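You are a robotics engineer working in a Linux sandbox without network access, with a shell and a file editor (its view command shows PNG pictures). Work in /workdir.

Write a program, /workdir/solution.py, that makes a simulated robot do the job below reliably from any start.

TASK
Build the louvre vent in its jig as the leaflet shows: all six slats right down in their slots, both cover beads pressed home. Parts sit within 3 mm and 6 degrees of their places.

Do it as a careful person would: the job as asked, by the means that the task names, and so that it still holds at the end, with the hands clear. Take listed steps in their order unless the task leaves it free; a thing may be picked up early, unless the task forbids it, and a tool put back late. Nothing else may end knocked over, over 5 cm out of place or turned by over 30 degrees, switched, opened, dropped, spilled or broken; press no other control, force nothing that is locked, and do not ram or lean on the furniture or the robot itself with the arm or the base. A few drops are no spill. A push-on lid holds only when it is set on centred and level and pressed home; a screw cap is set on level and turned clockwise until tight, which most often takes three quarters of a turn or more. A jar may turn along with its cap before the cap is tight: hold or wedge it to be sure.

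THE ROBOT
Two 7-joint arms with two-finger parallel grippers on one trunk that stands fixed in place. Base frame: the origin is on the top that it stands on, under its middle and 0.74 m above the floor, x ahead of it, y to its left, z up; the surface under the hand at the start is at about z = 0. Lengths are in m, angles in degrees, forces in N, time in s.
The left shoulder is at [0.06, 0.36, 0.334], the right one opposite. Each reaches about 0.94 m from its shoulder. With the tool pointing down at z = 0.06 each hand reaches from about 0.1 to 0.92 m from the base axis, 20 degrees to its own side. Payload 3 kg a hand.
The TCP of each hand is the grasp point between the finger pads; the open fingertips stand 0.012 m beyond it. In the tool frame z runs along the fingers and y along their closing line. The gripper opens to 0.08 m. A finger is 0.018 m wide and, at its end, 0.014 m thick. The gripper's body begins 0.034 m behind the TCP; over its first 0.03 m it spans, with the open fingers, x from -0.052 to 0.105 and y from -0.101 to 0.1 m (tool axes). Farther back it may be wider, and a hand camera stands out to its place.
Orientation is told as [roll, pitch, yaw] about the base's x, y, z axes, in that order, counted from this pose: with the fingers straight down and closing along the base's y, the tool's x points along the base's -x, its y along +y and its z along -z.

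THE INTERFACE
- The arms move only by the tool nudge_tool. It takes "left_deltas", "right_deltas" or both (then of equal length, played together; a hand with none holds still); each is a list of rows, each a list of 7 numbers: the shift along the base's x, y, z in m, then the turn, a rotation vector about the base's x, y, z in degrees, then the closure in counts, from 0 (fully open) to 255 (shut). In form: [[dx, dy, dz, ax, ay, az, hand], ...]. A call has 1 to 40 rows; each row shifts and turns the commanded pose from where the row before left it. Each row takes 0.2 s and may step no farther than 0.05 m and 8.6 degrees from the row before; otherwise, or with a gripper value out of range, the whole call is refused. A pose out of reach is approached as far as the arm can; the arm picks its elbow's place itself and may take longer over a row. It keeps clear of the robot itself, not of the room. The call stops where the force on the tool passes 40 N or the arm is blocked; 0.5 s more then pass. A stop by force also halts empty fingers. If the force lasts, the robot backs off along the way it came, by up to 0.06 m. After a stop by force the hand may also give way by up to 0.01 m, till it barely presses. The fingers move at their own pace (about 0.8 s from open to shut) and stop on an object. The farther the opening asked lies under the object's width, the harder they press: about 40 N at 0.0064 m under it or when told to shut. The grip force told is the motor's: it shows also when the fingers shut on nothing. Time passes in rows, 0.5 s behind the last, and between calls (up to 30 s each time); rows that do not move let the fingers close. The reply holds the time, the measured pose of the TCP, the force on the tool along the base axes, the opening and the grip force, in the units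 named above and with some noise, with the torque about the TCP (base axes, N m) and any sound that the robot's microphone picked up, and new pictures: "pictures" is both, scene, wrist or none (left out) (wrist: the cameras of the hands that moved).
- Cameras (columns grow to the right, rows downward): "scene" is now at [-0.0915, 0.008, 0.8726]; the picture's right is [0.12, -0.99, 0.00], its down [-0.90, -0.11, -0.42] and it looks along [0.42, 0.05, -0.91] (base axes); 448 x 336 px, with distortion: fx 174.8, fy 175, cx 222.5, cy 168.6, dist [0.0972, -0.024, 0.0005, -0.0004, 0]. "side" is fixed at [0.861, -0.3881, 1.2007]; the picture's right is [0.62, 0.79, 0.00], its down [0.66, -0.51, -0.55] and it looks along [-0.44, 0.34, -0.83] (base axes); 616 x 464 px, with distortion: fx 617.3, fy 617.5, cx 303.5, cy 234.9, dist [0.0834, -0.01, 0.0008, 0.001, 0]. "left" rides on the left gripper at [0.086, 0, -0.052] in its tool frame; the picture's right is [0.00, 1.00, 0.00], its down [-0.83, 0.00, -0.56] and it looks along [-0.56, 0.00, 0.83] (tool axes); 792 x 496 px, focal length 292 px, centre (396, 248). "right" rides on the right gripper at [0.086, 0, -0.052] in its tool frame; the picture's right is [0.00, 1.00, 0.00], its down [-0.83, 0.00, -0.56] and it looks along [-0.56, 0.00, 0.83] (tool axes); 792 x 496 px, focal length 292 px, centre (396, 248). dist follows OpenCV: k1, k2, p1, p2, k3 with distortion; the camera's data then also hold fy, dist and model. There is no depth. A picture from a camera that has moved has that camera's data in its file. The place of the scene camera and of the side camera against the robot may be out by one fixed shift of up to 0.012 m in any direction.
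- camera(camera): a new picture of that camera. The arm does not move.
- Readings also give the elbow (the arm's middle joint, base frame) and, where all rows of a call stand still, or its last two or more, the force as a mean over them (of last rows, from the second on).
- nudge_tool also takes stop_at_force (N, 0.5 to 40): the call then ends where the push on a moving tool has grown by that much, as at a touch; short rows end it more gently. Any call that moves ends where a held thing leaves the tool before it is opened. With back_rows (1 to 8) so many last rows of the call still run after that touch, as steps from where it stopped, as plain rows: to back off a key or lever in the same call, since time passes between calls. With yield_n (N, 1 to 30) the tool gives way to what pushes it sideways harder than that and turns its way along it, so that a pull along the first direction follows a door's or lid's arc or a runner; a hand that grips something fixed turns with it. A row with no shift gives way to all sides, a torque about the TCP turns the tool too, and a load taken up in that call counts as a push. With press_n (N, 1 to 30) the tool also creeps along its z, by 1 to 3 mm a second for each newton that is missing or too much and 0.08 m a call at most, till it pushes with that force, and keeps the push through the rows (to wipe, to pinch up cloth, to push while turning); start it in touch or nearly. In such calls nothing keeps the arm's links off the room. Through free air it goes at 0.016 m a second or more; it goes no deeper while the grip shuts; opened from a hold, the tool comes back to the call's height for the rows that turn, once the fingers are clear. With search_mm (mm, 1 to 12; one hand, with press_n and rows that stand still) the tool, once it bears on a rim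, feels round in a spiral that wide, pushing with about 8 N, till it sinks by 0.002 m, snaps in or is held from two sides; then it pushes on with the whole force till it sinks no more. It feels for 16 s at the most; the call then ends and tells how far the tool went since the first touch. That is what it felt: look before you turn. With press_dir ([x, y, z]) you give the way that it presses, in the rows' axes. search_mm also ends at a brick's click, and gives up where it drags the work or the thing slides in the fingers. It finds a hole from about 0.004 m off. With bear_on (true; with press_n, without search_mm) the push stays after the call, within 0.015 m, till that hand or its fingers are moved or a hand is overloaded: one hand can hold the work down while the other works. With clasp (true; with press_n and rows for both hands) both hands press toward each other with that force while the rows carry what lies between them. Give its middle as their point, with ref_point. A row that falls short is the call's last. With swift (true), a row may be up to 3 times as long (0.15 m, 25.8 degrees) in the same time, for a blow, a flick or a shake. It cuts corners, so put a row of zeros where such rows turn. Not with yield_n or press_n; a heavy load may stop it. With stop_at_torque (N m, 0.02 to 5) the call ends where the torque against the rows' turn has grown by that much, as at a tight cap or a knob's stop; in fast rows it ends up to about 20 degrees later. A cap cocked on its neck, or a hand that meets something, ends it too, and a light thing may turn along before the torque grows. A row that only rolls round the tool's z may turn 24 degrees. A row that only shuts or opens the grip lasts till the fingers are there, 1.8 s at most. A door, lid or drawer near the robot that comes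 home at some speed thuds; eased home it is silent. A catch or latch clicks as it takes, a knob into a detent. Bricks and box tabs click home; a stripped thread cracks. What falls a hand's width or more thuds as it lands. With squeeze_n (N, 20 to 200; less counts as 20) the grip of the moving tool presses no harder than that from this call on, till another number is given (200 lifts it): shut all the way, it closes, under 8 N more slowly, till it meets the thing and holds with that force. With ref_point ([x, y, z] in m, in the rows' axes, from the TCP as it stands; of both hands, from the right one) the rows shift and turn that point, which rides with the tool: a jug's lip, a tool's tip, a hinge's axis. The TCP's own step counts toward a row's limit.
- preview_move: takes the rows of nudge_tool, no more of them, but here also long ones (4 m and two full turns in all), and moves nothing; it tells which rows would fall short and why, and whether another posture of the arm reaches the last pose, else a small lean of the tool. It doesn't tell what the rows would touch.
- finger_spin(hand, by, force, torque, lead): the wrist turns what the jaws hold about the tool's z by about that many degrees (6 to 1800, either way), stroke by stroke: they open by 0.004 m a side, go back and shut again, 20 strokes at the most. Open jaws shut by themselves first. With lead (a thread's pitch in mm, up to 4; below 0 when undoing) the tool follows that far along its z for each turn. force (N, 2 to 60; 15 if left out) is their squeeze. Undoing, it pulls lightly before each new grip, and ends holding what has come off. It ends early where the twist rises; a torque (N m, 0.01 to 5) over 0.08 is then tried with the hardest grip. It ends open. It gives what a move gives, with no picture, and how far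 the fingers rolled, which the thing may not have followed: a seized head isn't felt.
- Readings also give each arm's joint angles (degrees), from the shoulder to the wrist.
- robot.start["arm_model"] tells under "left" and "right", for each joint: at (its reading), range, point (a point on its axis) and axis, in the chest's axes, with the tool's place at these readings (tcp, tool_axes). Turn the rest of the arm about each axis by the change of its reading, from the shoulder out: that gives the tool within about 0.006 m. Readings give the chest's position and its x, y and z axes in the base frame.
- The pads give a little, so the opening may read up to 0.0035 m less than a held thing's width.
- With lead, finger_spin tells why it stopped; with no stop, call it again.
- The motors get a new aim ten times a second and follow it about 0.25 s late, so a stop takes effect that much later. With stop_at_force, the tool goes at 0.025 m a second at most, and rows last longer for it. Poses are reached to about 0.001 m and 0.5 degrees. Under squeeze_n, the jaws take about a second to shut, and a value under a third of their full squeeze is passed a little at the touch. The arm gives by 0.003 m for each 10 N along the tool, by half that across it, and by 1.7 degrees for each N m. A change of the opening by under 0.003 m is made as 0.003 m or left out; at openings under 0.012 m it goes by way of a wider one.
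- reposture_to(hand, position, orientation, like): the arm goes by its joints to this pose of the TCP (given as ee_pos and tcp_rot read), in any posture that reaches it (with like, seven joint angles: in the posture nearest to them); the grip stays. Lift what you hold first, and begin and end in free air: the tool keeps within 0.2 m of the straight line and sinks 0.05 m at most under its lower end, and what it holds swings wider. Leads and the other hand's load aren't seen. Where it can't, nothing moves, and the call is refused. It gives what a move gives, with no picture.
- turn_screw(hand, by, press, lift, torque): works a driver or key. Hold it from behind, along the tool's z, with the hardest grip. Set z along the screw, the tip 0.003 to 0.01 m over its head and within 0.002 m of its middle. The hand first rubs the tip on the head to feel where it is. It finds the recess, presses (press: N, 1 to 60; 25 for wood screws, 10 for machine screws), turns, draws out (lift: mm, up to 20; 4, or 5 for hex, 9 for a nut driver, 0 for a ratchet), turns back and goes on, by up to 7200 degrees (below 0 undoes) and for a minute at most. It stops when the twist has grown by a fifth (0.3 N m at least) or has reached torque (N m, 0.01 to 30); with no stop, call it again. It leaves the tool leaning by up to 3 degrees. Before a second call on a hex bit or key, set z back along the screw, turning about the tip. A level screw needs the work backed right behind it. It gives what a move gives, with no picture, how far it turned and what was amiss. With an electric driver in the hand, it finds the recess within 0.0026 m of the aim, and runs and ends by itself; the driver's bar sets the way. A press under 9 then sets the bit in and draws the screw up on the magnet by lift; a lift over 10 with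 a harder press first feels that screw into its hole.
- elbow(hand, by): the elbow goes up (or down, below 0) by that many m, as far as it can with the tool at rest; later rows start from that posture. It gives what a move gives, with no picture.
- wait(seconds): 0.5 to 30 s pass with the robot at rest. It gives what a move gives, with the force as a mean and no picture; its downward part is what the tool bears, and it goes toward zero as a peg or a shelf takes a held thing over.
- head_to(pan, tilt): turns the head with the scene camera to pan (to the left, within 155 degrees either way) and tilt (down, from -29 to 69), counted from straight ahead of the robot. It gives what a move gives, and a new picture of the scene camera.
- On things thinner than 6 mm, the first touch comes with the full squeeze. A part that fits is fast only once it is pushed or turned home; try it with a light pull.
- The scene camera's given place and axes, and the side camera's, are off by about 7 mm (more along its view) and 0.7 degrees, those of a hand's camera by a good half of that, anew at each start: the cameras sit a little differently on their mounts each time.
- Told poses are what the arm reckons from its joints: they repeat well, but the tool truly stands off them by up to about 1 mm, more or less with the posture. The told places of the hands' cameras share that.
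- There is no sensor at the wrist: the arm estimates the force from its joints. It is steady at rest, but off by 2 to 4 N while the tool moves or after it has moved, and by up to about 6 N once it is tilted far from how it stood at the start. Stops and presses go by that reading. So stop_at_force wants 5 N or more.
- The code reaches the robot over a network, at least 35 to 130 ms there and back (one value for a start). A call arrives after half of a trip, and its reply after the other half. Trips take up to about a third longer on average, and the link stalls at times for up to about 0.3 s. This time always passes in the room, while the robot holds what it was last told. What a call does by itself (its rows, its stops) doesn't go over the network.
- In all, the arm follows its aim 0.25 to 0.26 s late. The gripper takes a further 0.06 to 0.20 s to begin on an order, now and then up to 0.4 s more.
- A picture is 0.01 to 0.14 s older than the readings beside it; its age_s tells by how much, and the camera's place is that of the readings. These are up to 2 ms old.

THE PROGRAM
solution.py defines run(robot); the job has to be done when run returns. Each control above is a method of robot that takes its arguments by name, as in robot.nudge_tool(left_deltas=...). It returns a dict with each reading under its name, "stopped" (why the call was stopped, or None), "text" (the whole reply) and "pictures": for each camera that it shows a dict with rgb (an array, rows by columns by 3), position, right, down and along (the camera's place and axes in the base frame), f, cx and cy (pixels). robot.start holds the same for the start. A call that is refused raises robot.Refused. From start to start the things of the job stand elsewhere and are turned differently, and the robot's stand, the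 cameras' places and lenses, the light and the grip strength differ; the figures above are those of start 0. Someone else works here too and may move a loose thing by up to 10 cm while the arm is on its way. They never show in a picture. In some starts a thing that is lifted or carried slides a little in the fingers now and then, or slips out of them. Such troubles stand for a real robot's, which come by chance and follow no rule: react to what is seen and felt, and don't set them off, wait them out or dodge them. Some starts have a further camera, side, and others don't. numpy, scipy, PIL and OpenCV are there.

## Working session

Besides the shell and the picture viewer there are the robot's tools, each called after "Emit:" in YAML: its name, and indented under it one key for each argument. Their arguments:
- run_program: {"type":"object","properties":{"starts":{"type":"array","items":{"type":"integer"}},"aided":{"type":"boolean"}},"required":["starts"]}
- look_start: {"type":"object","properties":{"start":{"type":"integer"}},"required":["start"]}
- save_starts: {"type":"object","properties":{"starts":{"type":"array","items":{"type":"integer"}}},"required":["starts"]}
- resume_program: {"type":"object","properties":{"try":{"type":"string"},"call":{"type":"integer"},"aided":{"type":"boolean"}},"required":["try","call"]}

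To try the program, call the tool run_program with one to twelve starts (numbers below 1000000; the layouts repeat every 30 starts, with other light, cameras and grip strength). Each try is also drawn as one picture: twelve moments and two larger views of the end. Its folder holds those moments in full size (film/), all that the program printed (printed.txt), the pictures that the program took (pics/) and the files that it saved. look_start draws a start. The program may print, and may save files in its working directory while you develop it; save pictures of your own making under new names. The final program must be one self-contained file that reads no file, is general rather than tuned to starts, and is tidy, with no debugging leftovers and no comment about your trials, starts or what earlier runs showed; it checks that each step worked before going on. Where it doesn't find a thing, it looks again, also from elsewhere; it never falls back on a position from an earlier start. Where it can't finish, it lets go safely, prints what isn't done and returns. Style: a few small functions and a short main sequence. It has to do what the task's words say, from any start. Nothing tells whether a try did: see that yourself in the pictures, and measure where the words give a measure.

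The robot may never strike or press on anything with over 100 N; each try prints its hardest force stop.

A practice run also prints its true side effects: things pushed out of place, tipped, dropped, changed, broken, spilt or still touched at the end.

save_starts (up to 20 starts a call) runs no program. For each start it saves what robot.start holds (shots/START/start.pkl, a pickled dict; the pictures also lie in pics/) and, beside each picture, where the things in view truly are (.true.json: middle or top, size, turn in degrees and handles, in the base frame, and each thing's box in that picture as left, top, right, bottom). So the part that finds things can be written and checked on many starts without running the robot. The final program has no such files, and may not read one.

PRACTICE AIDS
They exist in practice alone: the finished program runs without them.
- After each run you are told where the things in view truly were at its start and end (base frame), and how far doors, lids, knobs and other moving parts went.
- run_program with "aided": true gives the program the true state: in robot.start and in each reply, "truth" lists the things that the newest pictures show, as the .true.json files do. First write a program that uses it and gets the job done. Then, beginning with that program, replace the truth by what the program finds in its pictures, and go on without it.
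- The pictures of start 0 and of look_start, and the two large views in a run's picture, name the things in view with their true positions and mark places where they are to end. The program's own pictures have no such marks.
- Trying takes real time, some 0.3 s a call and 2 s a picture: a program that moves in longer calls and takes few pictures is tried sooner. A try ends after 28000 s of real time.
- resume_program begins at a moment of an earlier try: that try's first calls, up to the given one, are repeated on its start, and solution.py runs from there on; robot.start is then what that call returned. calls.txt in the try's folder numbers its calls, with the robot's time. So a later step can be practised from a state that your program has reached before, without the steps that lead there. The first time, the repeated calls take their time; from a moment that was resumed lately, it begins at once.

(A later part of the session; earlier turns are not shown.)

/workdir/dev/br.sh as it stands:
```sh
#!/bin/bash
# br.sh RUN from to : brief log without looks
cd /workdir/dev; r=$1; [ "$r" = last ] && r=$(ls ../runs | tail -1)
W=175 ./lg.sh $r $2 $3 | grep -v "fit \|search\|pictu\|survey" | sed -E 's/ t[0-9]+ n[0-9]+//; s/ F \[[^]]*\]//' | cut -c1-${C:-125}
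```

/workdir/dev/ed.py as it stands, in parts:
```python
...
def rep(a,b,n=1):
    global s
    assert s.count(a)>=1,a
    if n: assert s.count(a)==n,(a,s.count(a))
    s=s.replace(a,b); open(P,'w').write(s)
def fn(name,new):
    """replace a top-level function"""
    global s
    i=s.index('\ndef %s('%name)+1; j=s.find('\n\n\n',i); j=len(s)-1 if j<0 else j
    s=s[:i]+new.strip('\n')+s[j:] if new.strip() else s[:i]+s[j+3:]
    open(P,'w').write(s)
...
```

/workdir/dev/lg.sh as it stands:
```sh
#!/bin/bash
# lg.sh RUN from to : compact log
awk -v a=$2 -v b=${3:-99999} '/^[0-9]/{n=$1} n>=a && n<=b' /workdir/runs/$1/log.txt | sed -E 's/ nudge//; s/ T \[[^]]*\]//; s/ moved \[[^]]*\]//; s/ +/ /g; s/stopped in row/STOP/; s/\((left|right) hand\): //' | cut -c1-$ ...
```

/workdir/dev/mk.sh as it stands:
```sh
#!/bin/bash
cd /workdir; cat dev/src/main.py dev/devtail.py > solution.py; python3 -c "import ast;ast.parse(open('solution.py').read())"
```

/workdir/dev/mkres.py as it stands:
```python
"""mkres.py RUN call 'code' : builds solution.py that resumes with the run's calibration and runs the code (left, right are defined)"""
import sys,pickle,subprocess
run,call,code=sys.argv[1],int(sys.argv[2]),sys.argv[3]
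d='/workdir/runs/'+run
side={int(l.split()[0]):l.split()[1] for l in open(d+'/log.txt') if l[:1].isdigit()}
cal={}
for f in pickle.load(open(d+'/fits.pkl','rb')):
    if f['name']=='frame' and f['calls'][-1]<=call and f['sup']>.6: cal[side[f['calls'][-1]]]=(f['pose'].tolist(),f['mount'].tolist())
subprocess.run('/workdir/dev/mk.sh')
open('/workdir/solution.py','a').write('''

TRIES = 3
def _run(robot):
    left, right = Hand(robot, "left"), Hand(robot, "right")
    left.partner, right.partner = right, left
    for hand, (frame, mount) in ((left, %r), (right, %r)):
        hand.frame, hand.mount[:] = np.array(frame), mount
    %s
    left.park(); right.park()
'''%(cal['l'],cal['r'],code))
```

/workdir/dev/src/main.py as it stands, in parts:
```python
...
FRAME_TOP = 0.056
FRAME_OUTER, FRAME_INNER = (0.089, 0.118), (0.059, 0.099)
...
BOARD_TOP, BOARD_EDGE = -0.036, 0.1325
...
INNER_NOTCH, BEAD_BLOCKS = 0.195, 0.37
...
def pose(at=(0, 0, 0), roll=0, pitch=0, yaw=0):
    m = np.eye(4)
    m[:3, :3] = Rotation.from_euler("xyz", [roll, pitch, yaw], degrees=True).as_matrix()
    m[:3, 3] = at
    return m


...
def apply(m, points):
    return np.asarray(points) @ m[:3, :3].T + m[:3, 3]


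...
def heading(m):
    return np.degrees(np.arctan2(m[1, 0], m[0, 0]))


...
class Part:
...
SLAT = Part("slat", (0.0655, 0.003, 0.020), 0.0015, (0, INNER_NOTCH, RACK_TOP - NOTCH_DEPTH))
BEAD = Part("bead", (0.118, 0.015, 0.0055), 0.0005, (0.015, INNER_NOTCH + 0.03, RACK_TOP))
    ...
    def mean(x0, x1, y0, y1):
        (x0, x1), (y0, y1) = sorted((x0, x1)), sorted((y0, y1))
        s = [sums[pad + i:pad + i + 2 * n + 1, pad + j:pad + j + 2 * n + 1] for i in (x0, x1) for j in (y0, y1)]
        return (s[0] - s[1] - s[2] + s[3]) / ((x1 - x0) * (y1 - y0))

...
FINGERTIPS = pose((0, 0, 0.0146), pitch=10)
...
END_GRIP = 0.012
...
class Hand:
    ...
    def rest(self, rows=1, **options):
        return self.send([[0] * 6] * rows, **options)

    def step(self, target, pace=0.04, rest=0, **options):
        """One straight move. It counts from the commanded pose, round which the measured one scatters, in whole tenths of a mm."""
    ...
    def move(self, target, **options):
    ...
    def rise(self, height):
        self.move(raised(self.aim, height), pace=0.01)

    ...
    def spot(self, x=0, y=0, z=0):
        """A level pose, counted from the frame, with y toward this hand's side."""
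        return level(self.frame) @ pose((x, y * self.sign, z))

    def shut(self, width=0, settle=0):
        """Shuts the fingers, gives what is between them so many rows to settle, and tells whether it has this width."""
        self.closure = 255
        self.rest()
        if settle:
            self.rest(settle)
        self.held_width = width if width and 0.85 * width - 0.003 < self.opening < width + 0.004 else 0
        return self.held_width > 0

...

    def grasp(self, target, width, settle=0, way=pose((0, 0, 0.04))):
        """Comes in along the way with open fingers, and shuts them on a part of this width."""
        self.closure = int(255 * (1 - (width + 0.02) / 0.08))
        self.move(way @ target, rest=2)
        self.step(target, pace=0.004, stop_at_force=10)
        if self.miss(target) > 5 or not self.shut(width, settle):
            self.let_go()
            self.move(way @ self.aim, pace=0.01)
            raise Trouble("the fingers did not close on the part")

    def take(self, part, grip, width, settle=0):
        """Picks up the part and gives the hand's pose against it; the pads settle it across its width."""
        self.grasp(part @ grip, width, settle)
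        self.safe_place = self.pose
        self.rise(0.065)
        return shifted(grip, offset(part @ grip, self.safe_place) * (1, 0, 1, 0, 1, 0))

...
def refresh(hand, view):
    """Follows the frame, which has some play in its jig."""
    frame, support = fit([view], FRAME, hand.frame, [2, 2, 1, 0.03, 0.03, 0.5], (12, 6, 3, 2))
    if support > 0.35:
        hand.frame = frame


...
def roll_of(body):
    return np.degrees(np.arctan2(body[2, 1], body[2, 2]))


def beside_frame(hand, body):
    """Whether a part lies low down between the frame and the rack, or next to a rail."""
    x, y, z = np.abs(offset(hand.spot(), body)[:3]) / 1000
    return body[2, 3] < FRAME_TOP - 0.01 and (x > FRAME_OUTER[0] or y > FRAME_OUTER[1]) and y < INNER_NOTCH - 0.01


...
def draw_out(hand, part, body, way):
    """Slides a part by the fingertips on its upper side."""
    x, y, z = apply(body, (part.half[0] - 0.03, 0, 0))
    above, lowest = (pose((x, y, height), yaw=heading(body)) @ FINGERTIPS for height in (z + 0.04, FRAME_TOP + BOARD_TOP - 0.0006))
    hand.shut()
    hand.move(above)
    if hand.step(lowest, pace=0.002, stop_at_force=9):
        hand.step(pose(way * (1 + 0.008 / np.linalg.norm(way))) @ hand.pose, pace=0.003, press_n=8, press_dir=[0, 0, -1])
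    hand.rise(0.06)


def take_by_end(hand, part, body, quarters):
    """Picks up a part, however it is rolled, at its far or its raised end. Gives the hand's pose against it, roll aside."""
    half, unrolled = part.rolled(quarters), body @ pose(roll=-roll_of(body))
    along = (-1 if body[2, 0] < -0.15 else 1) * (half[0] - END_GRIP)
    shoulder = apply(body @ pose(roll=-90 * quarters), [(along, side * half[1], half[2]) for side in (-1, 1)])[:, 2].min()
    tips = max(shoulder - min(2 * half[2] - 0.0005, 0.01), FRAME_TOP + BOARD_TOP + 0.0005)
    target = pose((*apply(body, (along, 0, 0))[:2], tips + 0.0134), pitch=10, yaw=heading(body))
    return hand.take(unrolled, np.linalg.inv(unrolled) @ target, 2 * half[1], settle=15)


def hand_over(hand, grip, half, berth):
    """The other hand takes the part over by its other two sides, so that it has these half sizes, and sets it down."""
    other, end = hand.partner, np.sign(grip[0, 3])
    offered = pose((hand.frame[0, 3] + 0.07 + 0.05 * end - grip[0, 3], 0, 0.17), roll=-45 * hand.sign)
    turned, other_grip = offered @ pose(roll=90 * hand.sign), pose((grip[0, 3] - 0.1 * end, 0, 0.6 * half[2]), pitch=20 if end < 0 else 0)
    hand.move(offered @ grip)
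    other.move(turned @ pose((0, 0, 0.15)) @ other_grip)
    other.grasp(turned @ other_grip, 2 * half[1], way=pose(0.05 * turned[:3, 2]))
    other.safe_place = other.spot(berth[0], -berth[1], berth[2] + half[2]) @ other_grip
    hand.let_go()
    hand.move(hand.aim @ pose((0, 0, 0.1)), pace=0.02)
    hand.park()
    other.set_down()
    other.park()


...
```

```bash
cd /workdir/dev; cat ed.py; grep -h -o "heard.*" ../runs/*/log.txt | sort | uniq -c | sort -rn | head; python3 - <<'E'
from ed import *
rep("    if support > 0.35:\n        hand.frame = frame", "    if support > 0.45:\n        hand.frame = frame")
rep('''    def shut(self, width=0, settle=0):
        """Shuts the fingers, gives what is between them so many rows to settle, and tells whether it has this width."""
        self.closure = 255
        self.rest()
        if settle:
            self.rest(settle)
        self.held_width = width if width and 0.85 * width - 0.003 < self.opening < width + 0.004 else 0
''','''    def shut(self, width=0, askew=False):
        """Shuts the fingers and tells whether they hold a part of this width. One that may lie askew gets more time and margin."""
        self.closure = 255
        self.rest()
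        if askew:
            self.rest(15)
        self.held_width = width if width and 0.85 * width - 0.003 < self.opening < width + (0.012 if askew else 0.004) else 0
''')
rep("def grasp(self, target, width, settle=0, way","def grasp(self, target, width, askew, way")
rep("not self.shut(width, settle)","not self.shut(width, askew)")
rep("def take(self, part, grip, width, settle=0)","def take(self, part, grip, width, askew=False)")
rep("self.grasp(part @ grip, width, settle)","self.grasp(part @ grip, width, askew)")
rep("2 * half[1], settle=15)","2 * half[1], askew=True)")
rep("other.grasp(turned @ other_grip, 2 * half[1], way=","other.grasp(turned @ other_grip, 2 * half[1], askew=True, way=")
rep('''    """Slides a part by the fingertips on its upper side."""
    x, y, z = apply(body, (part.half[0] - 0.03, 0, 0))
    above, lowest = (pose((x, y, height), yaw=heading(body)) @ FINGERTIPS for height in (z + 0.04,''','''    """Slides a part by the fingertips on its upper side, toward the low edge if it leans on something."""
    x, y, z = apply(body, (part.half[0] - 0.03, *(-0.7 * part.half * body[2, :3])[1:]))
    above, lowest = (pose((x, y, height), yaw=heading(body)) @ FINGERTIPS for height in (z + 0.045,''')
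E
diff src/main.py src/main_v4.py | grep -c '^<'; python3 mkres.py 041_start161 148 "left.park(); _log('RESULT', keep_trying(fit_bead, left, 1))"
```

```text
P='/workdir/dev/src/main.py'
s=open(P).read()
def rep(a,b,n=1):
    global s
    assert s.count(a)>=1,a
    if n: assert s.count(a)==n,(a,s.count(a))
    s=s.replace(a,b); open(P,'w').write(s)
def fn(name,new):
    """replace a top-level function"""
    global s
    i=s.index('\ndef %s('%name)+1; j=s.find('\n\n\n',i); j=len(s)-1 if j<0 else j
    s=s[:i]+new.strip('\n')+s[j:] if new.strip() else s[:i]+s[j+3:]
    open(P,'w').write(s)
def meth(name,new):
    global s
    i=s.index('\n    def %s('%name)+1; j=min(x for x in (s.find('\n\n    def ',i),s.find('\n\n\n',i)) if x>0)
    s=s[:i]+new.strip('\n')+s[j:]
    open(P,'w').write(s)
     50 heard: snap
      1 heard: thud
      1 heard: pop
15
```

Emit:
resume_program:
  try: "041_start161"
  call: 148
  aided: true

```text
start 161: the program ran to its end; ended at 505 s after 76 calls; force stops 0; side effects: none; picture: runs/043_start161/film.png
truly, at the start (base frame, m): louvre slat middle [0.36, 0.265, 0.043], turned -90.0 degrees; louvre slat middle [0.36, 0.315, 0.043], turned -90.0 degrees; louvre slat middle [0.36, 0.365, 0.043], turned -90.0 degrees; louvre slat middle [0.36, -0.125, 0.043], turned -90.0 degrees; louvre slat middle [0.36, -0.175, 0.043], turned -90.0 degrees; louvre slat middle [0.36, -0.225, 0.043], turned -90.0 degrees; cover bead middle [0.36, -0.3, 0.033], turned 0.0 degrees; cover bead middle [0.36, 0.44, 0.033], turned 0.0 degrees; louvre vent leaflet middle [0.636, 0.035, 0.133], turned -94.0 degrees; louvre frame middle [0.36, 0.07, 0.038], turned -90.0 degrees; louvre vent kit board middle [0.36, 0.07, 0.018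], turned -90.0 degrees
truly, at the end (base frame, m): louvre slat middle [0.36, 0.144, 0.039], turned -90.0 degrees; louvre slat middle [0.36, 0.115, 0.039], turned -90.0 degrees; louvre slat middle [0.36, 0.086, 0.039], turned -90.0 degrees; louvre slat middle [0.359, 0.057, 0.039], turned -90.0 degrees; louvre slat middle [0.36, 0.028, 0.039], turned -90.0 degrees; louvre slat middle [0.36, -0.001, 0.039], turned -90.0 degrees; cover bead middle [0.36, -0.3, 0.033], turned 0.0 degrees; cover bead middle [0.434, 0.07, 0.057], turned -90.0 degrees; blue buffing cloth middle [0.351, 0.605, 0.018], its own corners [[0.242, 0.576, 0.001], [0.35, 0.602, 0.001], [0.471, 0.672, 0.001], [0.374, 0.541, 0.001]], 26% lying open
```

```bash
cd /workdir/dev; python3 summ.py 043; ./br.sh last 0 76; grep -n "heard: pop" ../runs/*/log.txt | cut -c1-260
```

```text
161 {-1 326 -24 143 0 2} reach@33 repos {17 226 -7 90 0 0} {15 229 -17 -3 0 -5} snap repos
1 l g0 [359.5 297.3 141.3] [0.1, 20.0, 0.1] op80.0 [ -6 -10 18 159 8 50 4] 
2 l g0 [359.8 297.3 270.2] [0.1, 19.9, 0.1] op80.0 [ -5 -27 15 152 9 74 3] 
3 l g0 [420.4 439.3 340.5] [0.0, 17.1, -0.1] op80.0 [-14 -21 3 137 -2 81 -11] 
 LOOSE bead (array([ -1., 326., -24.]), array([143., 0., 2.]))
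11 l g95 [465.5 399.6 74.2] [-0.2, 10.0, 1.6] op49.9 [-12 12 6 148 -4 30 -1] 
12 l g95 stop_ [465.8 399.8 34.1] [-0.2, 10.0, 1.6] op49.9 [-14 20 7 146 -7 24 2] 
13 l g255 [465.9 399.8 34. ] [-0.2, 10.0, 1.6] op29.8 [-14 20 7 146 -7 24 2] 
14 l g255 [465.9 399.8 34.1] [-0.2, 9.9, 1.6] op29.8 [-14 20 7 146 -7 24 2] 
15 l g255 [465.3 399.5 99. ] [-0.2, 9.9, 1.6] op29.8 [-15 8 9 148 -3 34 -1] 
16 l g255 [478.9 1.5 172.3] [-45.1, 6.8, -7.0] op29.8 [ -2 16 35 131 64 38 -26] 
17 r g0 [ 379.1 -112.7 282.5] [44.8, -0.5, -0.1] op80.0 [ 31 -27 -3 160 64 42 -20] 
18 r g156 [379.7 -42.2 211. ] [44.9, -0.5, -0.1] op31.6 [ 39 -9 1 153 86 32 -36] 
19 r g156 stop_ [379. -6.6 176.1] [45.0, 0.0, 0.0] op31.6 [ 41 0 4 148 96 30 -43] 
20 r g255 [378.7 -6.3 176.5] [43.7, -0.4, 0.5] op19.2 [ 41 0 4 148 94 29 -41] 
21 r g255 [378.7 -6.2 176.6] [43.7, -0.4, 0.5] op19.2 [ 41 0 4 148 94 29 -41] 
22 l g112 [479.5 1.5 172.1] [-45.4, 6.8, -7.2] op44.6 [ -2 17 35 131 64 38 -27] 
23 l g112 [496.8 71.4 241.7] [-45.4, 6.7, -7.2] op44.6 [ -8 4 31 134 59 53 -24] 
24 l g112 [497.1 71.7 261.9] [-45.4, 6.7, -7.2] op44.6 [ -9 2 31 133 58 55 -22] 
25 l g112 [496.7 71.9 270.4] [-45.4, 6.8, -7.3] op44.6 [ -9 0 30 133 58 56 -21] 
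26 l g112 [420.9 439.3 340.3] [-0.1, 17.1, -0.1] op44.6 [-30 -22 17 137 2 81 -15] 
27 r g255 [382.2 297. 124.4] [-0.1, -0.2, 0.0] op10.2 [ 75 48 -15 80 14 55 57] 
28 r g255 [382. 296.5 78.9] [0.0, -0.1, 0.0] op10.2 [ 74 52 -14 79 14 51 57] 
29 r g255 stop_ [382.3 297.2 63.7] [0.0, 0.6, 0.1] op10.2 [ 74 54 -13 78 14 50 56] STOP 11 TOUCH
30 r g174 [382. 296.9 64.8] [0.2, 0.1, 0.1] op25.4 [ 74 53 -14 79 14 50 56] 
31 r g174 [382. 295.9 129.2] [0.1, 0.1, 0.2] op25.4 [ 74 47 -14 80 13 55 57] 
32 r g174 [381.3 295.9 149.9] [0.4, -0.4, 0.1] op25.4 [ 75 45 -14 81 12 56 58] 
33 r g174 [381.3 295.5 232.3] [0.3, -0.4, 0.1] op25.4 [ 75 39 -15 78 10 64 59] right hand out of reach, approached as far as 
34 r g174 [ 420.7 -439.6 340.1] [0.1, 16.9, 0.2] op25.4 [ 44 -33 -48 136 -22 86 10] 
35 r repos g0 hand,posit,orien,like [ 420. -440.2 340.1] [0.0, 16.7, 0.2] op25.4 [ -4 -22 -6 138 -5 80 -8] 
 LOOSE bead (array([ 17., 226., -7.]), array([90., 0., 0.]))
42 l g156 [482.8 296.4 106.3] [0.1, 10.2, 0.1] op30.7 [-22 11 29 144 -7 37 13] 
43 l g156 stop_ [482.5 296.7 66.6] [0.1, 10.2, 0.1] op30.7 [-20 18 26 144 -13 31 17] 
44 l g255 [482.5 296.6 66.7] [0.1, 10.2, 0.1] op10.2 [-20 18 26 144 -13 31 17] 
45 l g255 [482.5 296.7 66.7] [0.1, 10.2, 0.1] op10.2 [-20 18 26 144 -13 31 17] 
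46 l g255 [482.6 296.7 131.9] [0.1, 10.1, 0.1] op10.2 [-22 6 30 144 -3 40 10] 
47 l g255 [480.9 304.7 130.7] [-30.5, 8.5, -5.4] op10.2 [-33 9 31 143 35 47 -32] 
48 l g255 [480.9 304.7 85.6] [-30.3, 8.5, -5.0] op10.2 [-34 17 32 143 33 39 -33] 
49 l g255 stop_ [480.3 304.9 65.1] [-30.4, 8.9, -5.0] op10.2 [-33 21 31 142 32 37 -33] 
50 l g174 [480.4 304.9 64. ] [-30.2, 8.4, -5.0] op25.1 [-33 21 31 142 32 36 -34] 
51 l g174 [480. 304.5 129.3] [-30.2, 8.4, -4.9] op25.1 [-34 9 33 144 35 46 -32] 
 LOOSE bead (array([ 15., 229., -17.]), array([-3., 0., -5.]))
58 l g95 [375.1 300.2 89.7] [0.2, 20.2, -5.1] op50.2 [-33 4 42 157 -2 41 6] 
59 l g95 stop_ [375.2 299.9 50.4] [0.2, 20.2, -5.1] op50.2 [-32 14 38 156 -15 35 15] 
60 l g255 [375.3 300. 50.5] [0.1, 20.1, -5.2] op29.1 [-32 14 38 156 -15 34 15] 
61 l g255 [374.7 299.2 115.8] [0.2, 20.2, -5.2] op29.1 [-34 -3 45 157 5 46 1] 
62 l g255 [359.7 190.6 127.4] [-0.2, 20.1, -0.5] op29.1 [-25 -2 51 154 15 47 14] 
64 l g255 [433.3 70.6 84.9] [-0.2, 19.9, -90.3] op29.1 [ -8 30 50 130 -48 56 -14] 
65 l g255 stop_ [433.2 70.5 74.9] [-0.2, 19.9, -90.2] op29.1 [ -7 32 48 129 -49 55 -13] 
67 l g114 [433.2 70.7 73.8] [-0.2, 19.9, -90.3] op44.0 [ -7 32 48 129 -49 55 -13] 
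68 l g114 [432.9 70.4 109.5] [-0.2, 19.9, -90.3] op44.0 [-10 26 52 130 -44 57 -17] 
69 l g255 [433. 70.4 109.2] [-0.2, 19.9, -90.3] op0.0 [-10 26 52 130 -44 57 -17] 
70 l g255 [432.8 70.3 93.2] [0.2, 9.8, -90.2] op0.0 [-16 27 52 136 -45 43 -18] 
71 l g255 stop_ [432.8 70.4 80.6] [0.1, 9.8, -90.2] op0.0 [-14 28 50 135 -47 42 -16] STOP 23 TOUCH heard: snap
72 l g255 [432.2 70.4 115.3] [0.2, 9.8, -90.2] op0.0 [-18 23 56 136 -40 44 -21] 
RESULT True
73 l g255 [432.2 70.3 134.6] [0.2, 9.9, -90.2] op0.0 [-21 20 59 137 -36 45 -24] 
74 l g255 [431.8 70. 270. ] [0.1, 10.1, -90.2] op0.0 [-28 -14 67 133 5 58 -56] 
75 l g255 [420.2 438.8 340.3] [0.1, 17.2, 0.0] op0.0 [-53 -27 38 137 10 82 -24] 
76 l repos g0 hand,posit,orien,like [420.5 439.3 339.8] [-0.1, 17.0, 0.0] op0.0 [ -4 -21 -6 137 -5 81 -8] 
../runs/011_start105/log.txt:261:heard: pop
```

```bash
cd /workdir/dev; sed -n 250,264p ../runs/011_start105/log.txt | cut -c1-170; python3 mkres.py 041_start162 71 "attempt(recover_slat, left); _log('RESULT', keep_trying(fit_slat, left, 2, remedy=recover_slat))"
```

```text
right_ft_force: [0.3, -0.4, -1.2]
right_mean force: [0.28, -0.43, -1.14]
right_torque: [-0.03, -0.02, -0.06]
right_opening: 0.0799
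right_grip_force: 0.0
right_joint angles: [-6.8, -27.9, -1.8, 143.9, -0.8, 63.9, -8.0]
right_elbow: [-0.015, -0.354, 0.6522]
left joints allow a turn about the tool's z of: [210.0, -150.0]
the left tool went since the first touch: [-0.0004, 0.0, 0.001]
chest position: [0.0001, 0.0, 0.334]
chest axes: [[1.0, 0.0, 0.0001], [0.0, 1.0, 0.0], [-0.0001, 0.0, 1.0]]
heard: pop
l  t 151.4 [0.3836 0.0207 0.0832] err [-0.4  1.1 -2.1] [ 0.1 -0.1 -0.5] F [0.6, 0.5, 0.2] op 0.0296 31.4 [ 27  22  22 130 -28  50 -20]   
l  t 152.5 [0.3832 0.0218 0.0887] err [-1.2 -0.1  0.2] [ 0.   0.1 -0.5] F [-3.3, 2.2, -0.5] op 0.0296 30.9 [ 27  21  22 130 -27  50 -21]   
[('louvre frame', [0.309, 0.021, 0.038], -90.0), ('louvre vent kit board', [0.31, 0.02, 0.018], -90.0)]
```

Emit:
resume_program:
  try: "041_start162"
  call: 71
  aided: true

```text
start 162: the program ran to its end; ended at 645 s after 126 calls; force stops 0; side effects: none; picture: runs/044_start162/film.png
truly, at the start (base frame, m): louvre slat middle [0.36, 0.265, 0.043], turned -90.0 degrees; louvre slat middle [0.36, 0.315, 0.043], turned -90.0 degrees; louvre slat middle [0.36, 0.365, 0.043], turned -90.0 degrees; louvre slat middle [0.36, -0.125, 0.043], turned -90.0 degrees; louvre slat middle [0.36, -0.175, 0.043], turned -90.0 degrees; louvre slat middle [0.36, -0.225, 0.043], turned -90.0 degrees; cover bead middle [0.36, -0.3, 0.033], turned 0.0 degrees; cover bead middle [0.36, 0.44, 0.033], turned 0.0 degrees; louvre vent leaflet middle [0.632, 0.158, 0.133], turned -87.0 degrees; louvre frame middle [0.36, 0.07, 0.038], turned -90.0 degrees; louvre vent kit board middle [0.36, 0.07, 0.018], turned -90.0 degrees; blue buffing cloth middle [0.351, 0.605, 0.018], its own corners [[0.242, 0.576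, 0.001], [0.35, 0.602, 0.001], [0.471, 0.672, 0.001], [0.374, 0.541, 0.001]], 26% lying open
truly, at the end (base frame, m): louvre slat middle [0.36, 0.086, 0.039], turned -90.0 degrees; louvre slat middle [0.36, 0.144, 0.039], turned -90.0 degrees; louvre slat middle [0.361, 0.115, 0.039], turned -90.0 degrees; louvre slat middle [0.36, -0.125, 0.043], turned -90.0 degrees; louvre slat middle [0.36, -0.175, 0.043], turned -90.0 degrees; louvre slat middle [0.36, -0.225, 0.043], turned -90.0 degrees; cover bead middle [0.36, -0.3, 0.033], turned 0.0 degrees; cover bead middle [0.36, 0.44, 0.033], turned 0.0 degrees; blue buffing cloth middle [0.351, 0.605, 0.018], its own corners [[0.242, 0.576, 0.001], [0.35, 0.602, 0.001], [0.471, 0.672, 0.001], [0.374, 0.541, 0.001]], 26% lying open; louvre vent leaflet middle [0.65, 0.157, 0.133], turned -90.0 degrees
c27 recover_slat: the fingers did not close on the part
c33 fit_slat: no upright slat is to be seen
c57 recover_slat: the fingers did not close on the part
c63 fit_slat: no upright slat is to be seen
```

```bash
cd /workdir/dev; python3 summ.py 044; ./br.sh last 0 100
```

```text
162 {3 146 -23 53 -0 0} drag {118 157 -33 -90 -0 -0} [recover_slat: nogrip @27] [slat: no upright slat @33] {119 157 -33 -88 -0 -0} [recover_slat: nogrip @57] [slat: no upright slat @63] {119 157 -33 88 0 -0} repos p0.1
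 LOOSE slat (array([ 3., 146., -23.]), array([53., -0., 0.]))
12 l g255 [425.2 217.3 131.3] [0.0, 21.0, 0.1] op0.0 [ 6 5 13 144 7 51 14] 
13 l g255 [398.3 223.2 87.5] [-0.1, 9.9, 0.1] op0.0 [ 7 5 14 156 5 28 16] 
14 l g255 stop_ [399.1 223.4 39.6] [-0.1, 9.9, 0.1] op0.0 [ 8 15 12 155 1 20 19] STOP 27 TOUCH
15 l g255 press,press [454.7 222.9 39.2] [-0.1, 9.9, 0.1] op0.0 [ 8 20 10 145 -1 25 18] 
16 l g255 [454.6 223.3 96.4] [-0.1, 9.9, 0.1] op0.0 [ 6 10 11 147 2 33 16] 
17 l g255 [455.8 223.4 99.4] [-0.1, 9.9, 0.1] op0.0 [ 6 9 11 146 2 34 16] 
 LOOSE slat (array([118., 157., -33.]), array([-90., -0., -0.]))
24 l g63 [532.4 228.4 74.5] [-0.2, 10.1, -0.3] op59.9 [ 7 22 8 132 0 37 14] 
25 l g63 stop_ [532.2 228.1 59.2] [0.0, 10.0, -0.2] op59.9 [ 7 24 8 132 -1 35 15] STOP 6 TOUCH
26 l g16 [532.1 228.1 59.1] [0.0, 10.0, -0.2] op75.0 [ 7 24 8 132 -1 35 15] 
27 l g16 [531.9 228.3 99.9] [0.0, 10.0, -0.3] op75.0 [ 7 18 8 132 0 40 14] 
## recover_slat: the fingers did not close on the part
28 l g16 [532.1 227.8 125.9] [0.0, 10.0, -0.2] op75.0 [ 6 14 8 132 1 43 14] 
29 l g16 [531.9 228.2 270.6] [-0.1, 10.0, -0.2] op75.0 [ 6 0 9 127 3 63 13] 
30 l g16 [421. 439. 340.] [0.1, 16.9, -0.2] op75.0 [ -5 -21 -5 137 -5 80 -8] 
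 SLOT 2 proud None sups 0.00 0.01 0.00 0.01 0.02 0.01 0.01 0.01 0.05 ERR [ -0.9 -51. 23.9] true yaw -90.0 tilt 46
## fit_slat: no upright slat is to be seen
34 l g16 [421.4 321.7 303.3] [0.1, 21.1, 0.0] op75.0 [ 1 -17 4 139 3 79 3] 
35 l g16 [421.4 321.7 303.1] [0.1, 21.2, 0.0] op75.0 [ 1 -17 4 139 3 79 3] 
36 l g16 [420.3 439.4 340.3] [0.1, 17.0, -0.1] op75.0 [ -6 -21 -4 137 -5 81 -8] 
 LOOSE slat (array([119., 157., -33.]), array([-88., -0., -0.]))
54 l g63 [532.9 227.8 73.9] [0.2, 9.9, -0.4] op59.9 [ 9 22 6 132 0 36 14] 
55 l g63 stop_ [532.3 227.4 47.1] [0.3, 9.5, -0.3] op59.9 [ 9 25 6 132 -1 33 15] STOP 9 TOUCH
56 l g16 [532.4 227.6 47.1] [-0.2, 10.1, -0.4] op75.0 [ 9 25 6 131 0 33 14] 
57 l g16 [532.4 228.1 87.1] [-0.2, 10.1, -0.4] op75.0 [ 8 20 6 132 1 38 14] 
## recover_slat: the fingers did not close on the part
58 l g16 [532.5 228.8 125.9] [-0.2, 10.5, -0.4] op75.0 [ 8 15 7 132 2 44 13] 
59 l g16 [532.1 228.9 270.3] [-0.2, 10.5, -0.4] op75.0 [ 8 0 7 126 3 64 13] 
60 l g16 [419.8 440.1 340. ] [-0.1, 17.2, 0.2] op75.0 [ -4 -21 -6 137 -5 81 -8] 
 SLOT 2 proud None sups 0.00 0.02 0.00 0.01 0.00 0.01 0.01 0.00 0.05 ERR [ -1. -51. 23.8] true yaw -90.0 tilt 46
## fit_slat: no upright slat is to be seen
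64 l g16 [422.4 321.7 302.9] [-0.2, 20.9, 0.3] op75.0 [ 2 -17 3 139 3 79 4] 
65 l g16 [422.3 321.7 302.6] [-0.2, 21.0, 0.3] op75.0 [ 2 -17 3 139 3 79 4] 
66 l g16 [419.9 439.4 340.6] [0.1, 16.9, 0.1] op75.0 [ -5 -21 -5 137 -5 81 -8] 
 LOOSE slat (array([119., 157., -33.]), array([88., 0., -0.]))
84 l g63 [532.6 228.2 74.2] [-0.1, 10.0, -0.4] op59.9 [ 9 21 6 132 1 36 14] 
85 l g63 stop_ [532.6 228.6 35.2] [0.0, 9.4, -0.3] op59.9 [ 10 27 5 131 0 31 14] 
86 l g255 [532.6 228.7 34.6] [0.2, 9.9, -0.1] op38.9 [ 10 27 5 131 0 32 14] 
87 l g255 [532.6 228.6 34.6] [0.2, 9.9, -0.1] op38.9 [ 10 27 5 131 0 32 14] 
88 l g255 [532.7 228.6 99.4] [0.2, 10.1, -0.1] op38.9 [ 9 18 6 132 1 40 14] 
89 l g255 [480.4 7.3 177.8] [-45.5, 6.9, -7.1] op38.9 [ 1 15 31 132 64 40 -27] 
90 r g0 [ 379.4 -114.7 284.4] [44.9, 0.1, -0.2] op80.1 [ 17 -28 10 160 68 48 -22] 
91 r g172 [379.5 -44. 213.8] [44.9, 0.1, -0.1] op26.3 [ 23 -10 16 154 86 36 -35] 
92 r g172 stop_ [380.3 -8.8 178.5] [44.9, 0.1, -0.1] op26.3 [ 25 0 19 148 95 31 -42] 
93 r g255 [380.4 -9. 178.3] [44.9, 0.3, -0.3] op5.9 [ 25 0 19 148 95 31 -42] 
94 r g255 [380.3 -9. 178.4] [44.9, 0.3, -0.3] op5.9 [ 25 0 19 148 95 31 -42] 
95 l g83 [480.1 7.6 177.6] [-45.4, 6.9, -7.1] op53.8 [ 1 15 31 132 64 40 -27] 
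96 l g83 [496.6 77.4 247. ] [-45.5, 6.9, -7.1] op53.8 [ -5 3 27 134 59 54 -23] 
97 l g83 [496.9 77.8 267. ] [-45.4, 6.9, -7.1] op53.8 [ -5 0 26 133 58 57 -21] 
98 l g83 [496.9 77.7 269.9] [-45.4, 6.9, -7.1] op53.8 [ -5 0 26 133 58 57 -21] 
99 l g83 [420.1 439.6 340.3] [-0.2, 16.9, 0.3] op53.8 [-26 -22 13 137 1 80 -14] 
100 r g255 [313.9 263.9 119.4] [0.0, -0.2, 0.3] op5.9 [74 37 -6 98 5 45 64] 
```

```bash
cd /workdir/dev; cat multi.py; ls ../runs/044_start162/pics | tr '\n' ' '; ls ../runs/044_start162/film
```

```text
"""multi.py ncols scale x0 x1 y0 y1 RUN:call ... ; the first picture at or after the call"""
from tv import *
n=int(sys.argv[1]); sc=float(sys.argv[2]); x0,x1,y0,y1=map(int,sys.argv[3:7]); ims=[]
for a in sys.argv[7:]:
    r,s,c=a.split(':'); cp=callpics('%s_start%s'%(r,s)); c=min(k for k in cp if k>=int(c))
    im=cv2.resize(load(cp[c])['rgb'][y0:y1,x0:x1],None,fx=sc,fy=sc,interpolation=cv2.INTER_AREA if sc<1 else cv2.INTER_CUBIC); cv2.putText(im,'%s:%d'%(s,c),(5,20),0,0.6,(255,255,0),2); ims.append(im)
while len(ims)%n: ims.append(ims[0]*0)
save('/workdir/dev/t.png',np.vstack([np.hstack(ims[i:i+n]) for i in range(0,len(ims),n)]))
092_left.json 092_left.png 093_left.json 093_left.png 094_left.json 094_left.png 095_left.json 095_left.png 096_left.json 096_left.png 098_left.json 098_left.png 099_left.json 099_left.png 101_left.json 101_left.png 102_left.json 102_left.png 103_left.json 103_left.png 105_left.json 105_left.png 106_left.json 106_left.png 114_left.json 114_left.png 115_left.json 115_left.png 116_left.json 116_left.png 118_left.json 118_left.png 120_left.json 120_left.png 121_left.json 121_left.png 130_left.json 130_left.png 131_left.json 131_left.png 132_left.json 132_left.png 137_left.json 137_left.png 138_left.json 138_left.png 139_left.json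 139_left.png 140_left.json 140_left.png 141_left.json 141_left.png 142_left.json 142_left.png 144_left.json 144_left.png 145_left.json 145_left.png 146_left.json 146_left.png 148_left.json 148_left.png 149_left.json 149_left.png 150_left.json 150_left.png 152_left.json 152_left.png 153_left.json 153_left.png 154_left.json 154_left.png 156_left.json 156_left.png 157_left.json 157_left.png 165_left.json 165_left.png 167_left.json 167_left.png 168_left.json 168_left.png 172_left.json 172_left.png 173_left.json 173_left.png 174_left.json 174_left.png 175_left.json 175_left.png 176_left.json 176_left.png 177_left.json 177_left.png 179_left.json 179_left.png 180_left.json 180_left.png 181_left.json 181_left.png 183_left.json 183_left.png 184_left.json 184_left.png 185_left.json 185_left.png 186_left.json 186_left.png 188_left.json 188_left.png 189_left.json 189_left.png 190_left.json 190_left.png 191_left.json 191_left.png 219_left.json 219_left.png 220_left.json 220_left.png 222_left.json 222_left.png 227_left.json 227_left.png 234_left.json 234_left.png 00_0s.png
01_24s.png
02_42s.png
03_66s.png
04_116s.png
05_139s.png
06_187s.png
07_242s.png
08_326s.png
09_435s.png
10_527s.png
11_645s.png
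```

View /workdir/runs/044_start162/film.png

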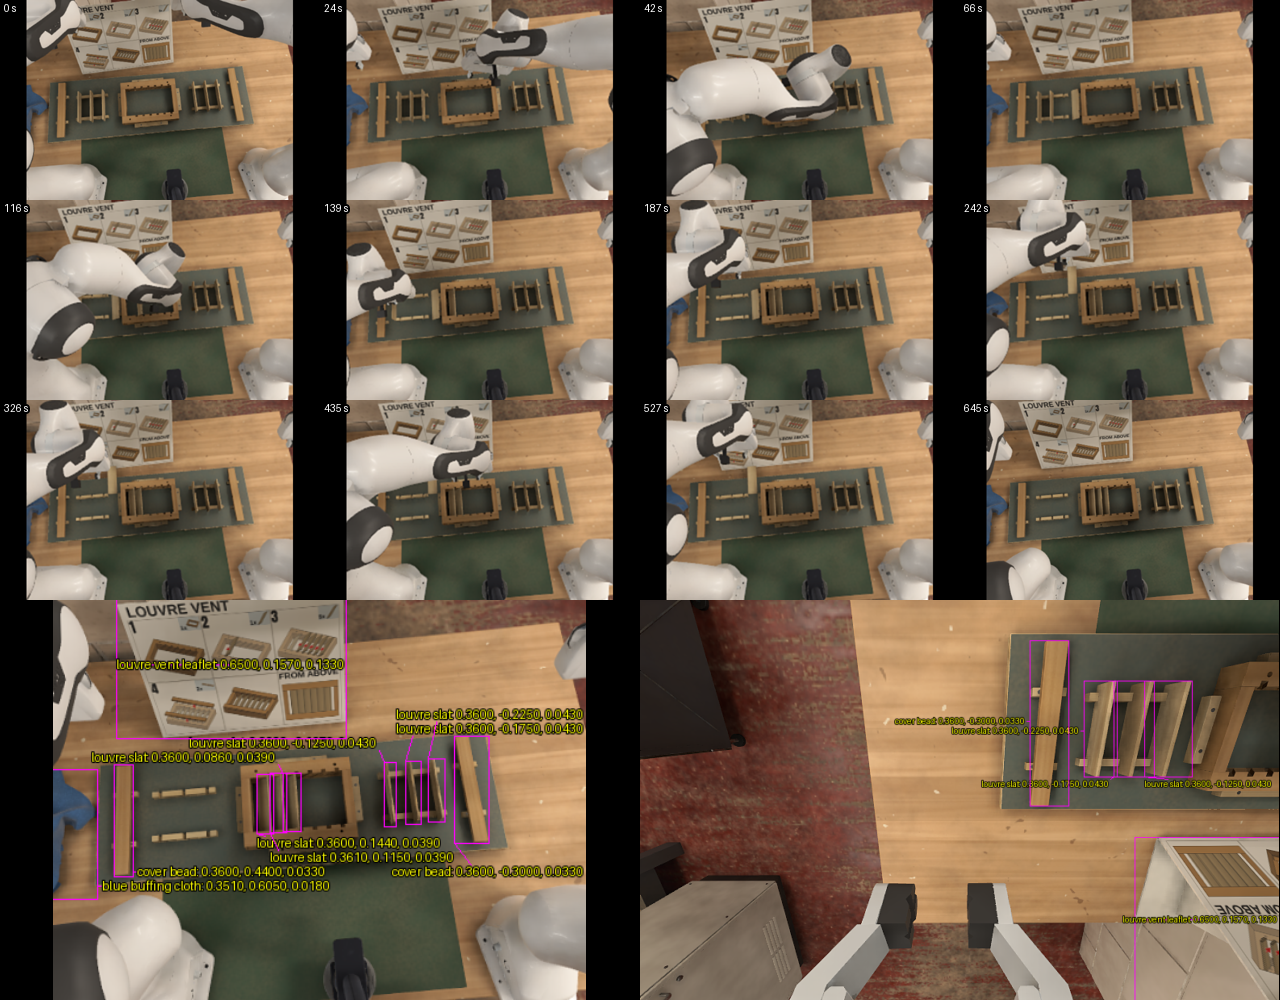

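```bash
cd /workdir/dev; python3 - <<'E'
from ed import *
fn('way_out','''
def way_out(hand, part, body):
    """How far a part has to slide for the fingers at its far end to be over the board and clear of the frame and the bead."""
    walls = [(hand.spot(), FRAME_OUTER)] if beside_frame(hand, body) else []
    walls += [(hand.spot(0, BEAD_BLOCKS), BEAD.half[:2])] if part is SLAT else []
    fingers = apply(body @ pose(roll=-roll_of(body)), [(part.half[0] - END_GRIP - 0.013, y, 0) for y in np.linspace(-0.045, 0.045, 7)])
    overhang = fingers[:, 0].mean() - hand.spot(BOARD_EDGE)[0, 3]
    if overhang > -0.008:
        return np.array([-overhang - 0.02, 0, 0])
    for way in np.outer(np.arange(0, 0.15, 0.004), np.round(body[:3, 0]) * (1, 1, 0)):
        if all(np.any(np.abs(fingers + way - wall[:3, 3])[:, :2] > half, axis=1).all() for wall, half in walls):
            return way
    return np.zeros(3)
''')
fn('draw_out','''
def draw_out(hand, part, body, way):
    """Slides a part by the fingertips on its leading end, toward the low edge if it leans on something."""
    direction = way / np.linalg.norm(way)
    x, y, z = apply(body, (direction @ body[:3, 0] * (part.half[0] - 0.03), *(-0.7 * part.half * body[2, :3])[1:]))
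    above, lowest = (pose((x, y, height), yaw=heading(body)) @ FINGERTIPS for height in (z + 0.045, FRAME_TOP + BOARD_TOP - 0.0006))
    hand.shut()
    hand.move(above)
    if hand.step(lowest, pace=0.002, stop_at_force=9):
        hand.step(pose(way + 0.008 * direction) @ hand.pose, pace=0.003, press_n=8, press_dir=[0, 0, -1])
    hand.rise(0.06)
''')
E
python3 mkres.py 041_start162 71 "attempt(recover_slat, left); _log('RESULT', keep_trying(fit_slat, left, 2, remedy=recover_slat))"; sed -n 86,90p ../runs/044_start162/calls.txt
```

```text
86 234.2 s nudge_tool
87 236.2 s nudge_tool
88 237.0 s nudge_tool
89 238.8 s nudge_tool
90 240.8 s nudge_tool
```

Emit:
resume_program:
  try: "044_start162"
  call: 88
  aided: true

```text
start 162: the program ran to its end; ended at 518 s after 78 calls; force stops 0; side effects: none; picture: runs/045_start162/film.png
truly, at the start (base frame, m): louvre slat middle [0.36, 0.265, 0.043], turned -90.0 degrees; louvre slat middle [0.36, 0.315, 0.043], turned -90.0 degrees; louvre slat middle [0.36, 0.365, 0.043], turned -90.0 degrees; louvre slat middle [0.36, -0.125, 0.043], turned -90.0 degrees; louvre slat middle [0.36, -0.175, 0.043], turned -90.0 degrees; louvre slat middle [0.36, -0.225, 0.043], turned -90.0 degrees; cover bead middle [0.36, -0.3, 0.033], turned 0.0 degrees; cover bead middle [0.36, 0.44, 0.033], turned 0.0 degrees; louvre vent leaflet middle [0.632, 0.158, 0.133], turned -87.0 degrees; louvre frame middle [0.36, 0.07, 0.038], turned -90.0 degrees; louvre vent kit board middle [0.36, 0.07, 0.018], turned -90.0 degrees; blue buffing cloth middle [0.351, 0.605, 0.018], its own corners [[0.242, 0.576, 0.001], [0.35, 0.602, 0.001], [0.471, 0.672, 0.001], [0.374, 0.541, 0.001]], 26% lying open
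truly, at the end (base frame, m): louvre slat middle [0.36, 0.086, 0.039], turned -90.0 degrees; louvre slat middle [0.36, 0.144, 0.039], turned -90.0 degrees; louvre slat middle [0.361, 0.115, 0.039], turned -90.0 degrees; louvre slat middle [0.36, -0.125, 0.043], turned -90.0 degrees; louvre slat middle [0.36, -0.175, 0.043], turned -90.0 degrees; louvre slat middle [0.36, -0.225, 0.043], turned -90.0 degrees; cover bead middle [0.36, -0.3, 0.033], turned 0.0 degrees; cover bead middle [0.36, 0.44, 0.033], turned 0.0 degrees; blue buffing cloth middle [0.351, 0.605, 0.018], its own corners [[0.242, 0.576, 0.001], [0.35, 0.602, 0.001], [0.471, 0.672, 0.001], [0.374, 0.541, 0.001]], 26% lying open; louvre vent leaflet middle [0.636, 0.158, 0.133], turned -88.0 degrees
```

```bash
cd /workdir/dev; python3 summ.py 045; ./br.sh last 0 50; W=200 ./lg.sh 044_start162 13 17 | grep -v "fit "
```

```text
162 {118 158 -33 89 -0 -0} drag {67 157 -33 -88 -1 -0} repos p0.0
 LOOSE slat (array([118., 158., -33.]), array([89., -0., -0.]))
18 l g255 [540.2 228.1 122.4] [-0.1, 21.1, -0.4] op0.0 [ 6 21 8 122 2 58 12] 
19 l g255 [442.9 229.8 81.4] [-0.1, 9.7, -0.3] op0.0 [ 8 10 9 149 3 30 15] 
20 l g255 stop_ [443.5 229. 39.4] [-0.1, 9.9, -0.3] op0.0 [ 9 18 8 147 1 24 16] STOP 23 TOUCH
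21 l g255 press,press [392.2 229. 39.3] [-0.1, 9.4, -0.3] op0.0 [ 10 14 10 156 2 19 17] 
22 l g255 [388.5 229.4 96.2] [0.0, 9.9, -0.3] op0.0 [ 9 2 12 158 6 29 15] 
23 l g255 [393. 229.1 99.4] [0.0, 9.4, -0.3] op0.0 [ 9 2 12 158 6 30 15] 
 LOOSE slat (array([ 67., 157., -33.]), array([-88., -1., -0.]))
36 l g63 [481.1 228.2 74.7] [-0.1, 10.0, -0.3] op60.5 [ 8 16 8 142 1 32 15] 
37 l g63 stop_ [481. 228.3 34.3] [-0.1, 10.0, -0.3] op60.5 [ 9 22 7 140 0 27 16] 
38 l g255 [481. 228.3 34.4] [-0.1, 10.0, -0.3] op38.9 [ 9 22 7 140 0 27 16] 
39 l g255 [481. 228.3 34.4] [-0.1, 10.0, -0.3] op38.9 [ 9 22 7 140 0 27 16] 
40 l g255 [480.6 228.1 99.6] [-0.1, 10.0, -0.4] op38.9 [ 8 12 8 142 2 36 14] 
41 l g255 [480.2 7. 177.4] [-45.5, 7.6, -7.4] op38.9 [ 2 15 30 131 64 41 -26] 
42 r g0 [ 380.1 -114.6 285. ] [44.8, -0.2, 0.2] op80.1 [ 16 -28 10 160 68 48 -22] 
43 r g172 [380.2 -44. 213.5] [44.9, -0.2, -0.2] op25.8 [ 23 -10 16 154 87 35 -35] 
44 r g172 stop_ [379.3 -7.8 178.4] [44.9, -0.2, -0.2] op25.8 [ 25 0 19 148 96 30 -42] 
45 r g255 [380.3 -9. 177.8] [44.9, 0.2, -0.2] op5.9 [ 25 0 19 148 95 30 -42] 
46 r g255 [380.1 -8.8 177.9] [44.9, 0.3, -0.3] op5.9 [ 25 0 19 148 95 30 -42] 
47 l g83 [480.7 7.1 177.2] [-45.5, 7.6, -7.4] op53.8 [ 2 15 30 131 64 41 -26] 
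48 l g83 [498.4 76.3 247. ] [-45.5, 7.6, -7.4] op53.8 [ -4 4 25 133 58 55 -23] 
49 l g83 [498.3 76. 267. ] [-45.5, 7.6, -7.4] op53.8 [ -4 1 25 132 57 57 -21] 
50 l g83 [498.5 75.9 269.4] [-45.5, 7.6, -7.4] op53.8 [ -4 1 25 132 57 58 -20] 
13 l t224 n2 g255 [398.3 223.2 87.5] [-0.1, 9.9, 0.1] F [0.7, 0.0, -1.4] op0.0 [ 7 5 14 156 5 28 16] 
14 l t230 n27 g255 stop_ [399.1 223.4 39.6] [-0.1, 9.9, 0.1] F [0.5, 0.2, 0.1] op0.0 [ 8 15 12 155 1 20 19] STOP 27 TOUCH
15 l t234 n19 g255 press,press [454.7 222.9 39.2] [-0.1, 9.9, 0.1] F [-3.7, -2.2, 9.1] op0.0 [ 8 20 10 145 -1 25 18] 
16 l t236 n7 g255 [454.6 223.3 96.4] [-0.1, 9.9, 0.1] F [-0.3, 0.7, -1.4] op0.0 [ 6 10 11 147 2 33 16] 
17 l t237 n1 g255 [455.8 223.4 99.4] [-0.1, 9.9, 0.1] F [-0.3, 0.7, -1.0] op0.0 [ 6 9 11 146 2 34 16] 
```

```bash
cd /workdir/dev; W=200 ./lg.sh 045_start162 1 19 | grep -v "fit \|search"; grep -l . ../runs/04[12]_*/printed.txt | head -0; grep -h -o '"name": "[a-z ]*leaflet[^}]*' ../shots/*/pics/*scene.true.json ../shots/*/*scene.true.json 2>/dev/null | head -3
```

```text
1 l t239 n6 g0 pictu [421.5 320.9 182.3] [0.3, 21.0, 0.1] F [1.1, -0.9, -1.1] op79.8 [ 0 -6 6 147 3 60 4] 
2 l t240 n5 g0 pictu [421.8 320.5 282.4] [0.3, 21.0, 0.1] F [0.8, -0.3, -1.7] op79.8 [ 0 -16 5 141 3 76 3] 
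3 l t242 n6 g0 pictu [421.7 451.1 217.8] [0.0, 21.2, -0.1] F [1.6, -0.6, -1.1] op79.8 [ -8 -8 -4 144 -5 65 -9] 
4 l t244 n7 g0 pictu [421.2 291.3 217.5] [0.0, 21.2, -0.1] F [1.4, 0.9, -1.6] op79.8 [ 2 -9 7 145 5 65 6] 
5 l t246 n4 g0 pictu [422. 371.3 217.4] [0.0, 21.2, -0.1] F [1.1, -1.0, -0.7] op79.8 [ -3 -10 2 146 0 66 -1] 
 survey [3, 4, 5] [[308.0, 442.0, 40.0], [418.0, 442.0, 40.0]]
6 l t266 n5 g0 pictu [421.7 290.7 217.2] [0.0, 21.2, -0.1] F [0.6, -0.9, -2.2] op79.8 [ 2 -9 7 145 5 65 6] 
7 l t268 n6 g0 pictu [421.7 131. 217.6] [-0.2, 20.9, -0.2] F [1.3, 0.4, -1.9] op79.8 [ 12 -1 17 136 11 64 22] 
8 l t269 n5 g0 pictu [422.3 211.3 217.6] [-0.2, 20.8, -0.2] F [0.1, -1.4, -0.9] op79.8 [ 7 -6 12 141 9 65 14] 
 survey [6, 7, 8] [[285.0, 87.0, 56.0], [435.0, 115.0, 56.0], [332.0, 99.0, 64.0], [391.0, 157.0, 60.0], [460.0, 292.0, 32.0]]
9 l t289 n5 g0 pictu [421.4 110.9 217.4] [0.1, 20.9, 0.0] F [-0.3, -0.5, -1.1] op79.8 [ 13 1 18 134 11 64 24] 
10 l t291 n6 g0 pictu [421.7 -49.3 217.6] [0.1, 20.9, -0.1] F [-0.1, -0.3, -1.2] op79.8 [ 22 17 24 114 9 66 41] 
11 l t292 n5 g0 pictu [421.7 31.3 217.7] [0.0, 20.9, 0.0] F [-0.3, -0.5, -1.3] op79.8 [ 17 8 21 125 11 64 32] 
 survey [9, 10, 11] [[285.0, 115.0, 52.0], [441.0, 51.0, 48.0], [283.0, 23.0, 48.0], [326.0, 37.0, 32.0], [435.0, 140.0, 56.0], [379.0, -94.0, 68.0]]
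12 l t312 n12 g0 pictu [502. 420.9 217.9] [0.0, 20.9, -0.1] F [0.7, -0.9, -1.9] op79.8 [ -6 3 -1 130 -3 68 -6] 
13 l t314 n6 g0 pictu [501.8 260.7 217.5] [0.1, 20.9, 0.0] F [-0.4, 0.1, -2.3] op79.8 [ 4 4 8 129 4 68 9] 
14 l t316 n5 g0 pictu [501.5 340.6 217.5] [0.0, 20.9, -0.1] F [0.8, -0.7, -0.9] op79.8 [ -1 3 3 130 1 68 2] 
 survey [12, 13, 14] [[479.0, 226.0, 24.0], [415.0, 440.0, 44.0], [508.0, 310.0, 32.0], [464.0, 277.0, 28.0]]
15 l t340 n5 g0 pictu [541.6 307.9 122. ] [0.1, 21.2, -0.5] F [0.6, -0.6, -0.9] op79.8 [ 1 19 4 124 0 58 5] 
16 l t342 n7 g0 pictu [540.3 147.4 122.3] [0.1, 21.2, -0.5] F [0.6, 0.4, -1.1] op79.8 [ 11 24 11 116 4 59 19] 
17 l t343 n5 g0 pictu [540.2 228.2 122.5] [-0.1, 21.1, -0.4] F [0.7, -0.5, -0.9] op79.8 [ 6 21 8 122 2 58 12] 
 survey [15, 16, 17] [[481.0, 228.0, 24.0]]
 LOOSE slat (array([118., 158., -33.]), array([89., -0., -0.]))
18 l t350 n1 g255 [540.2 228.1 122.4] [-0.1, 21.1, -0.4] F [0.5, -0.5, -0.9] op0.0 [ 6 21 8 122 2 58 12] 
19 l t351 n3 g255 [442.9 229.8 81.4] [-0.1, 9.7, -0.3] F [1.2, -1.4, -0.7] op0.0 [ 8 10 9 149 3 30 15] 
"name": "louvre vent leaflet", "centre": [0.564, 0.061, 0.133], "size": [0.42, 0.193, 0.265], "yaw": -88.0, "tilt": 0, "foot_top_z": [0.0, 0.265], "box": [183, 82, 271, 145]
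"name": "louvre vent leaflet", "centre": [0.559, -0.038, 0.133], "size": [0.42, 0.193, 0.265], "yaw": -90.0, "tilt": 0, "foot_top_z": [0.0, 0.265], "box": [77, -2, 281, 132]
"name": "louvre vent leaflet", "centre": [0.617, 0.058, 0.133], "size": [0.42, 0.193, 0.265], "yaw": -93.0, "tilt": 0, "foot_top_z": [0.0, 0.265], "box": [13, -5, 231, 136]
```

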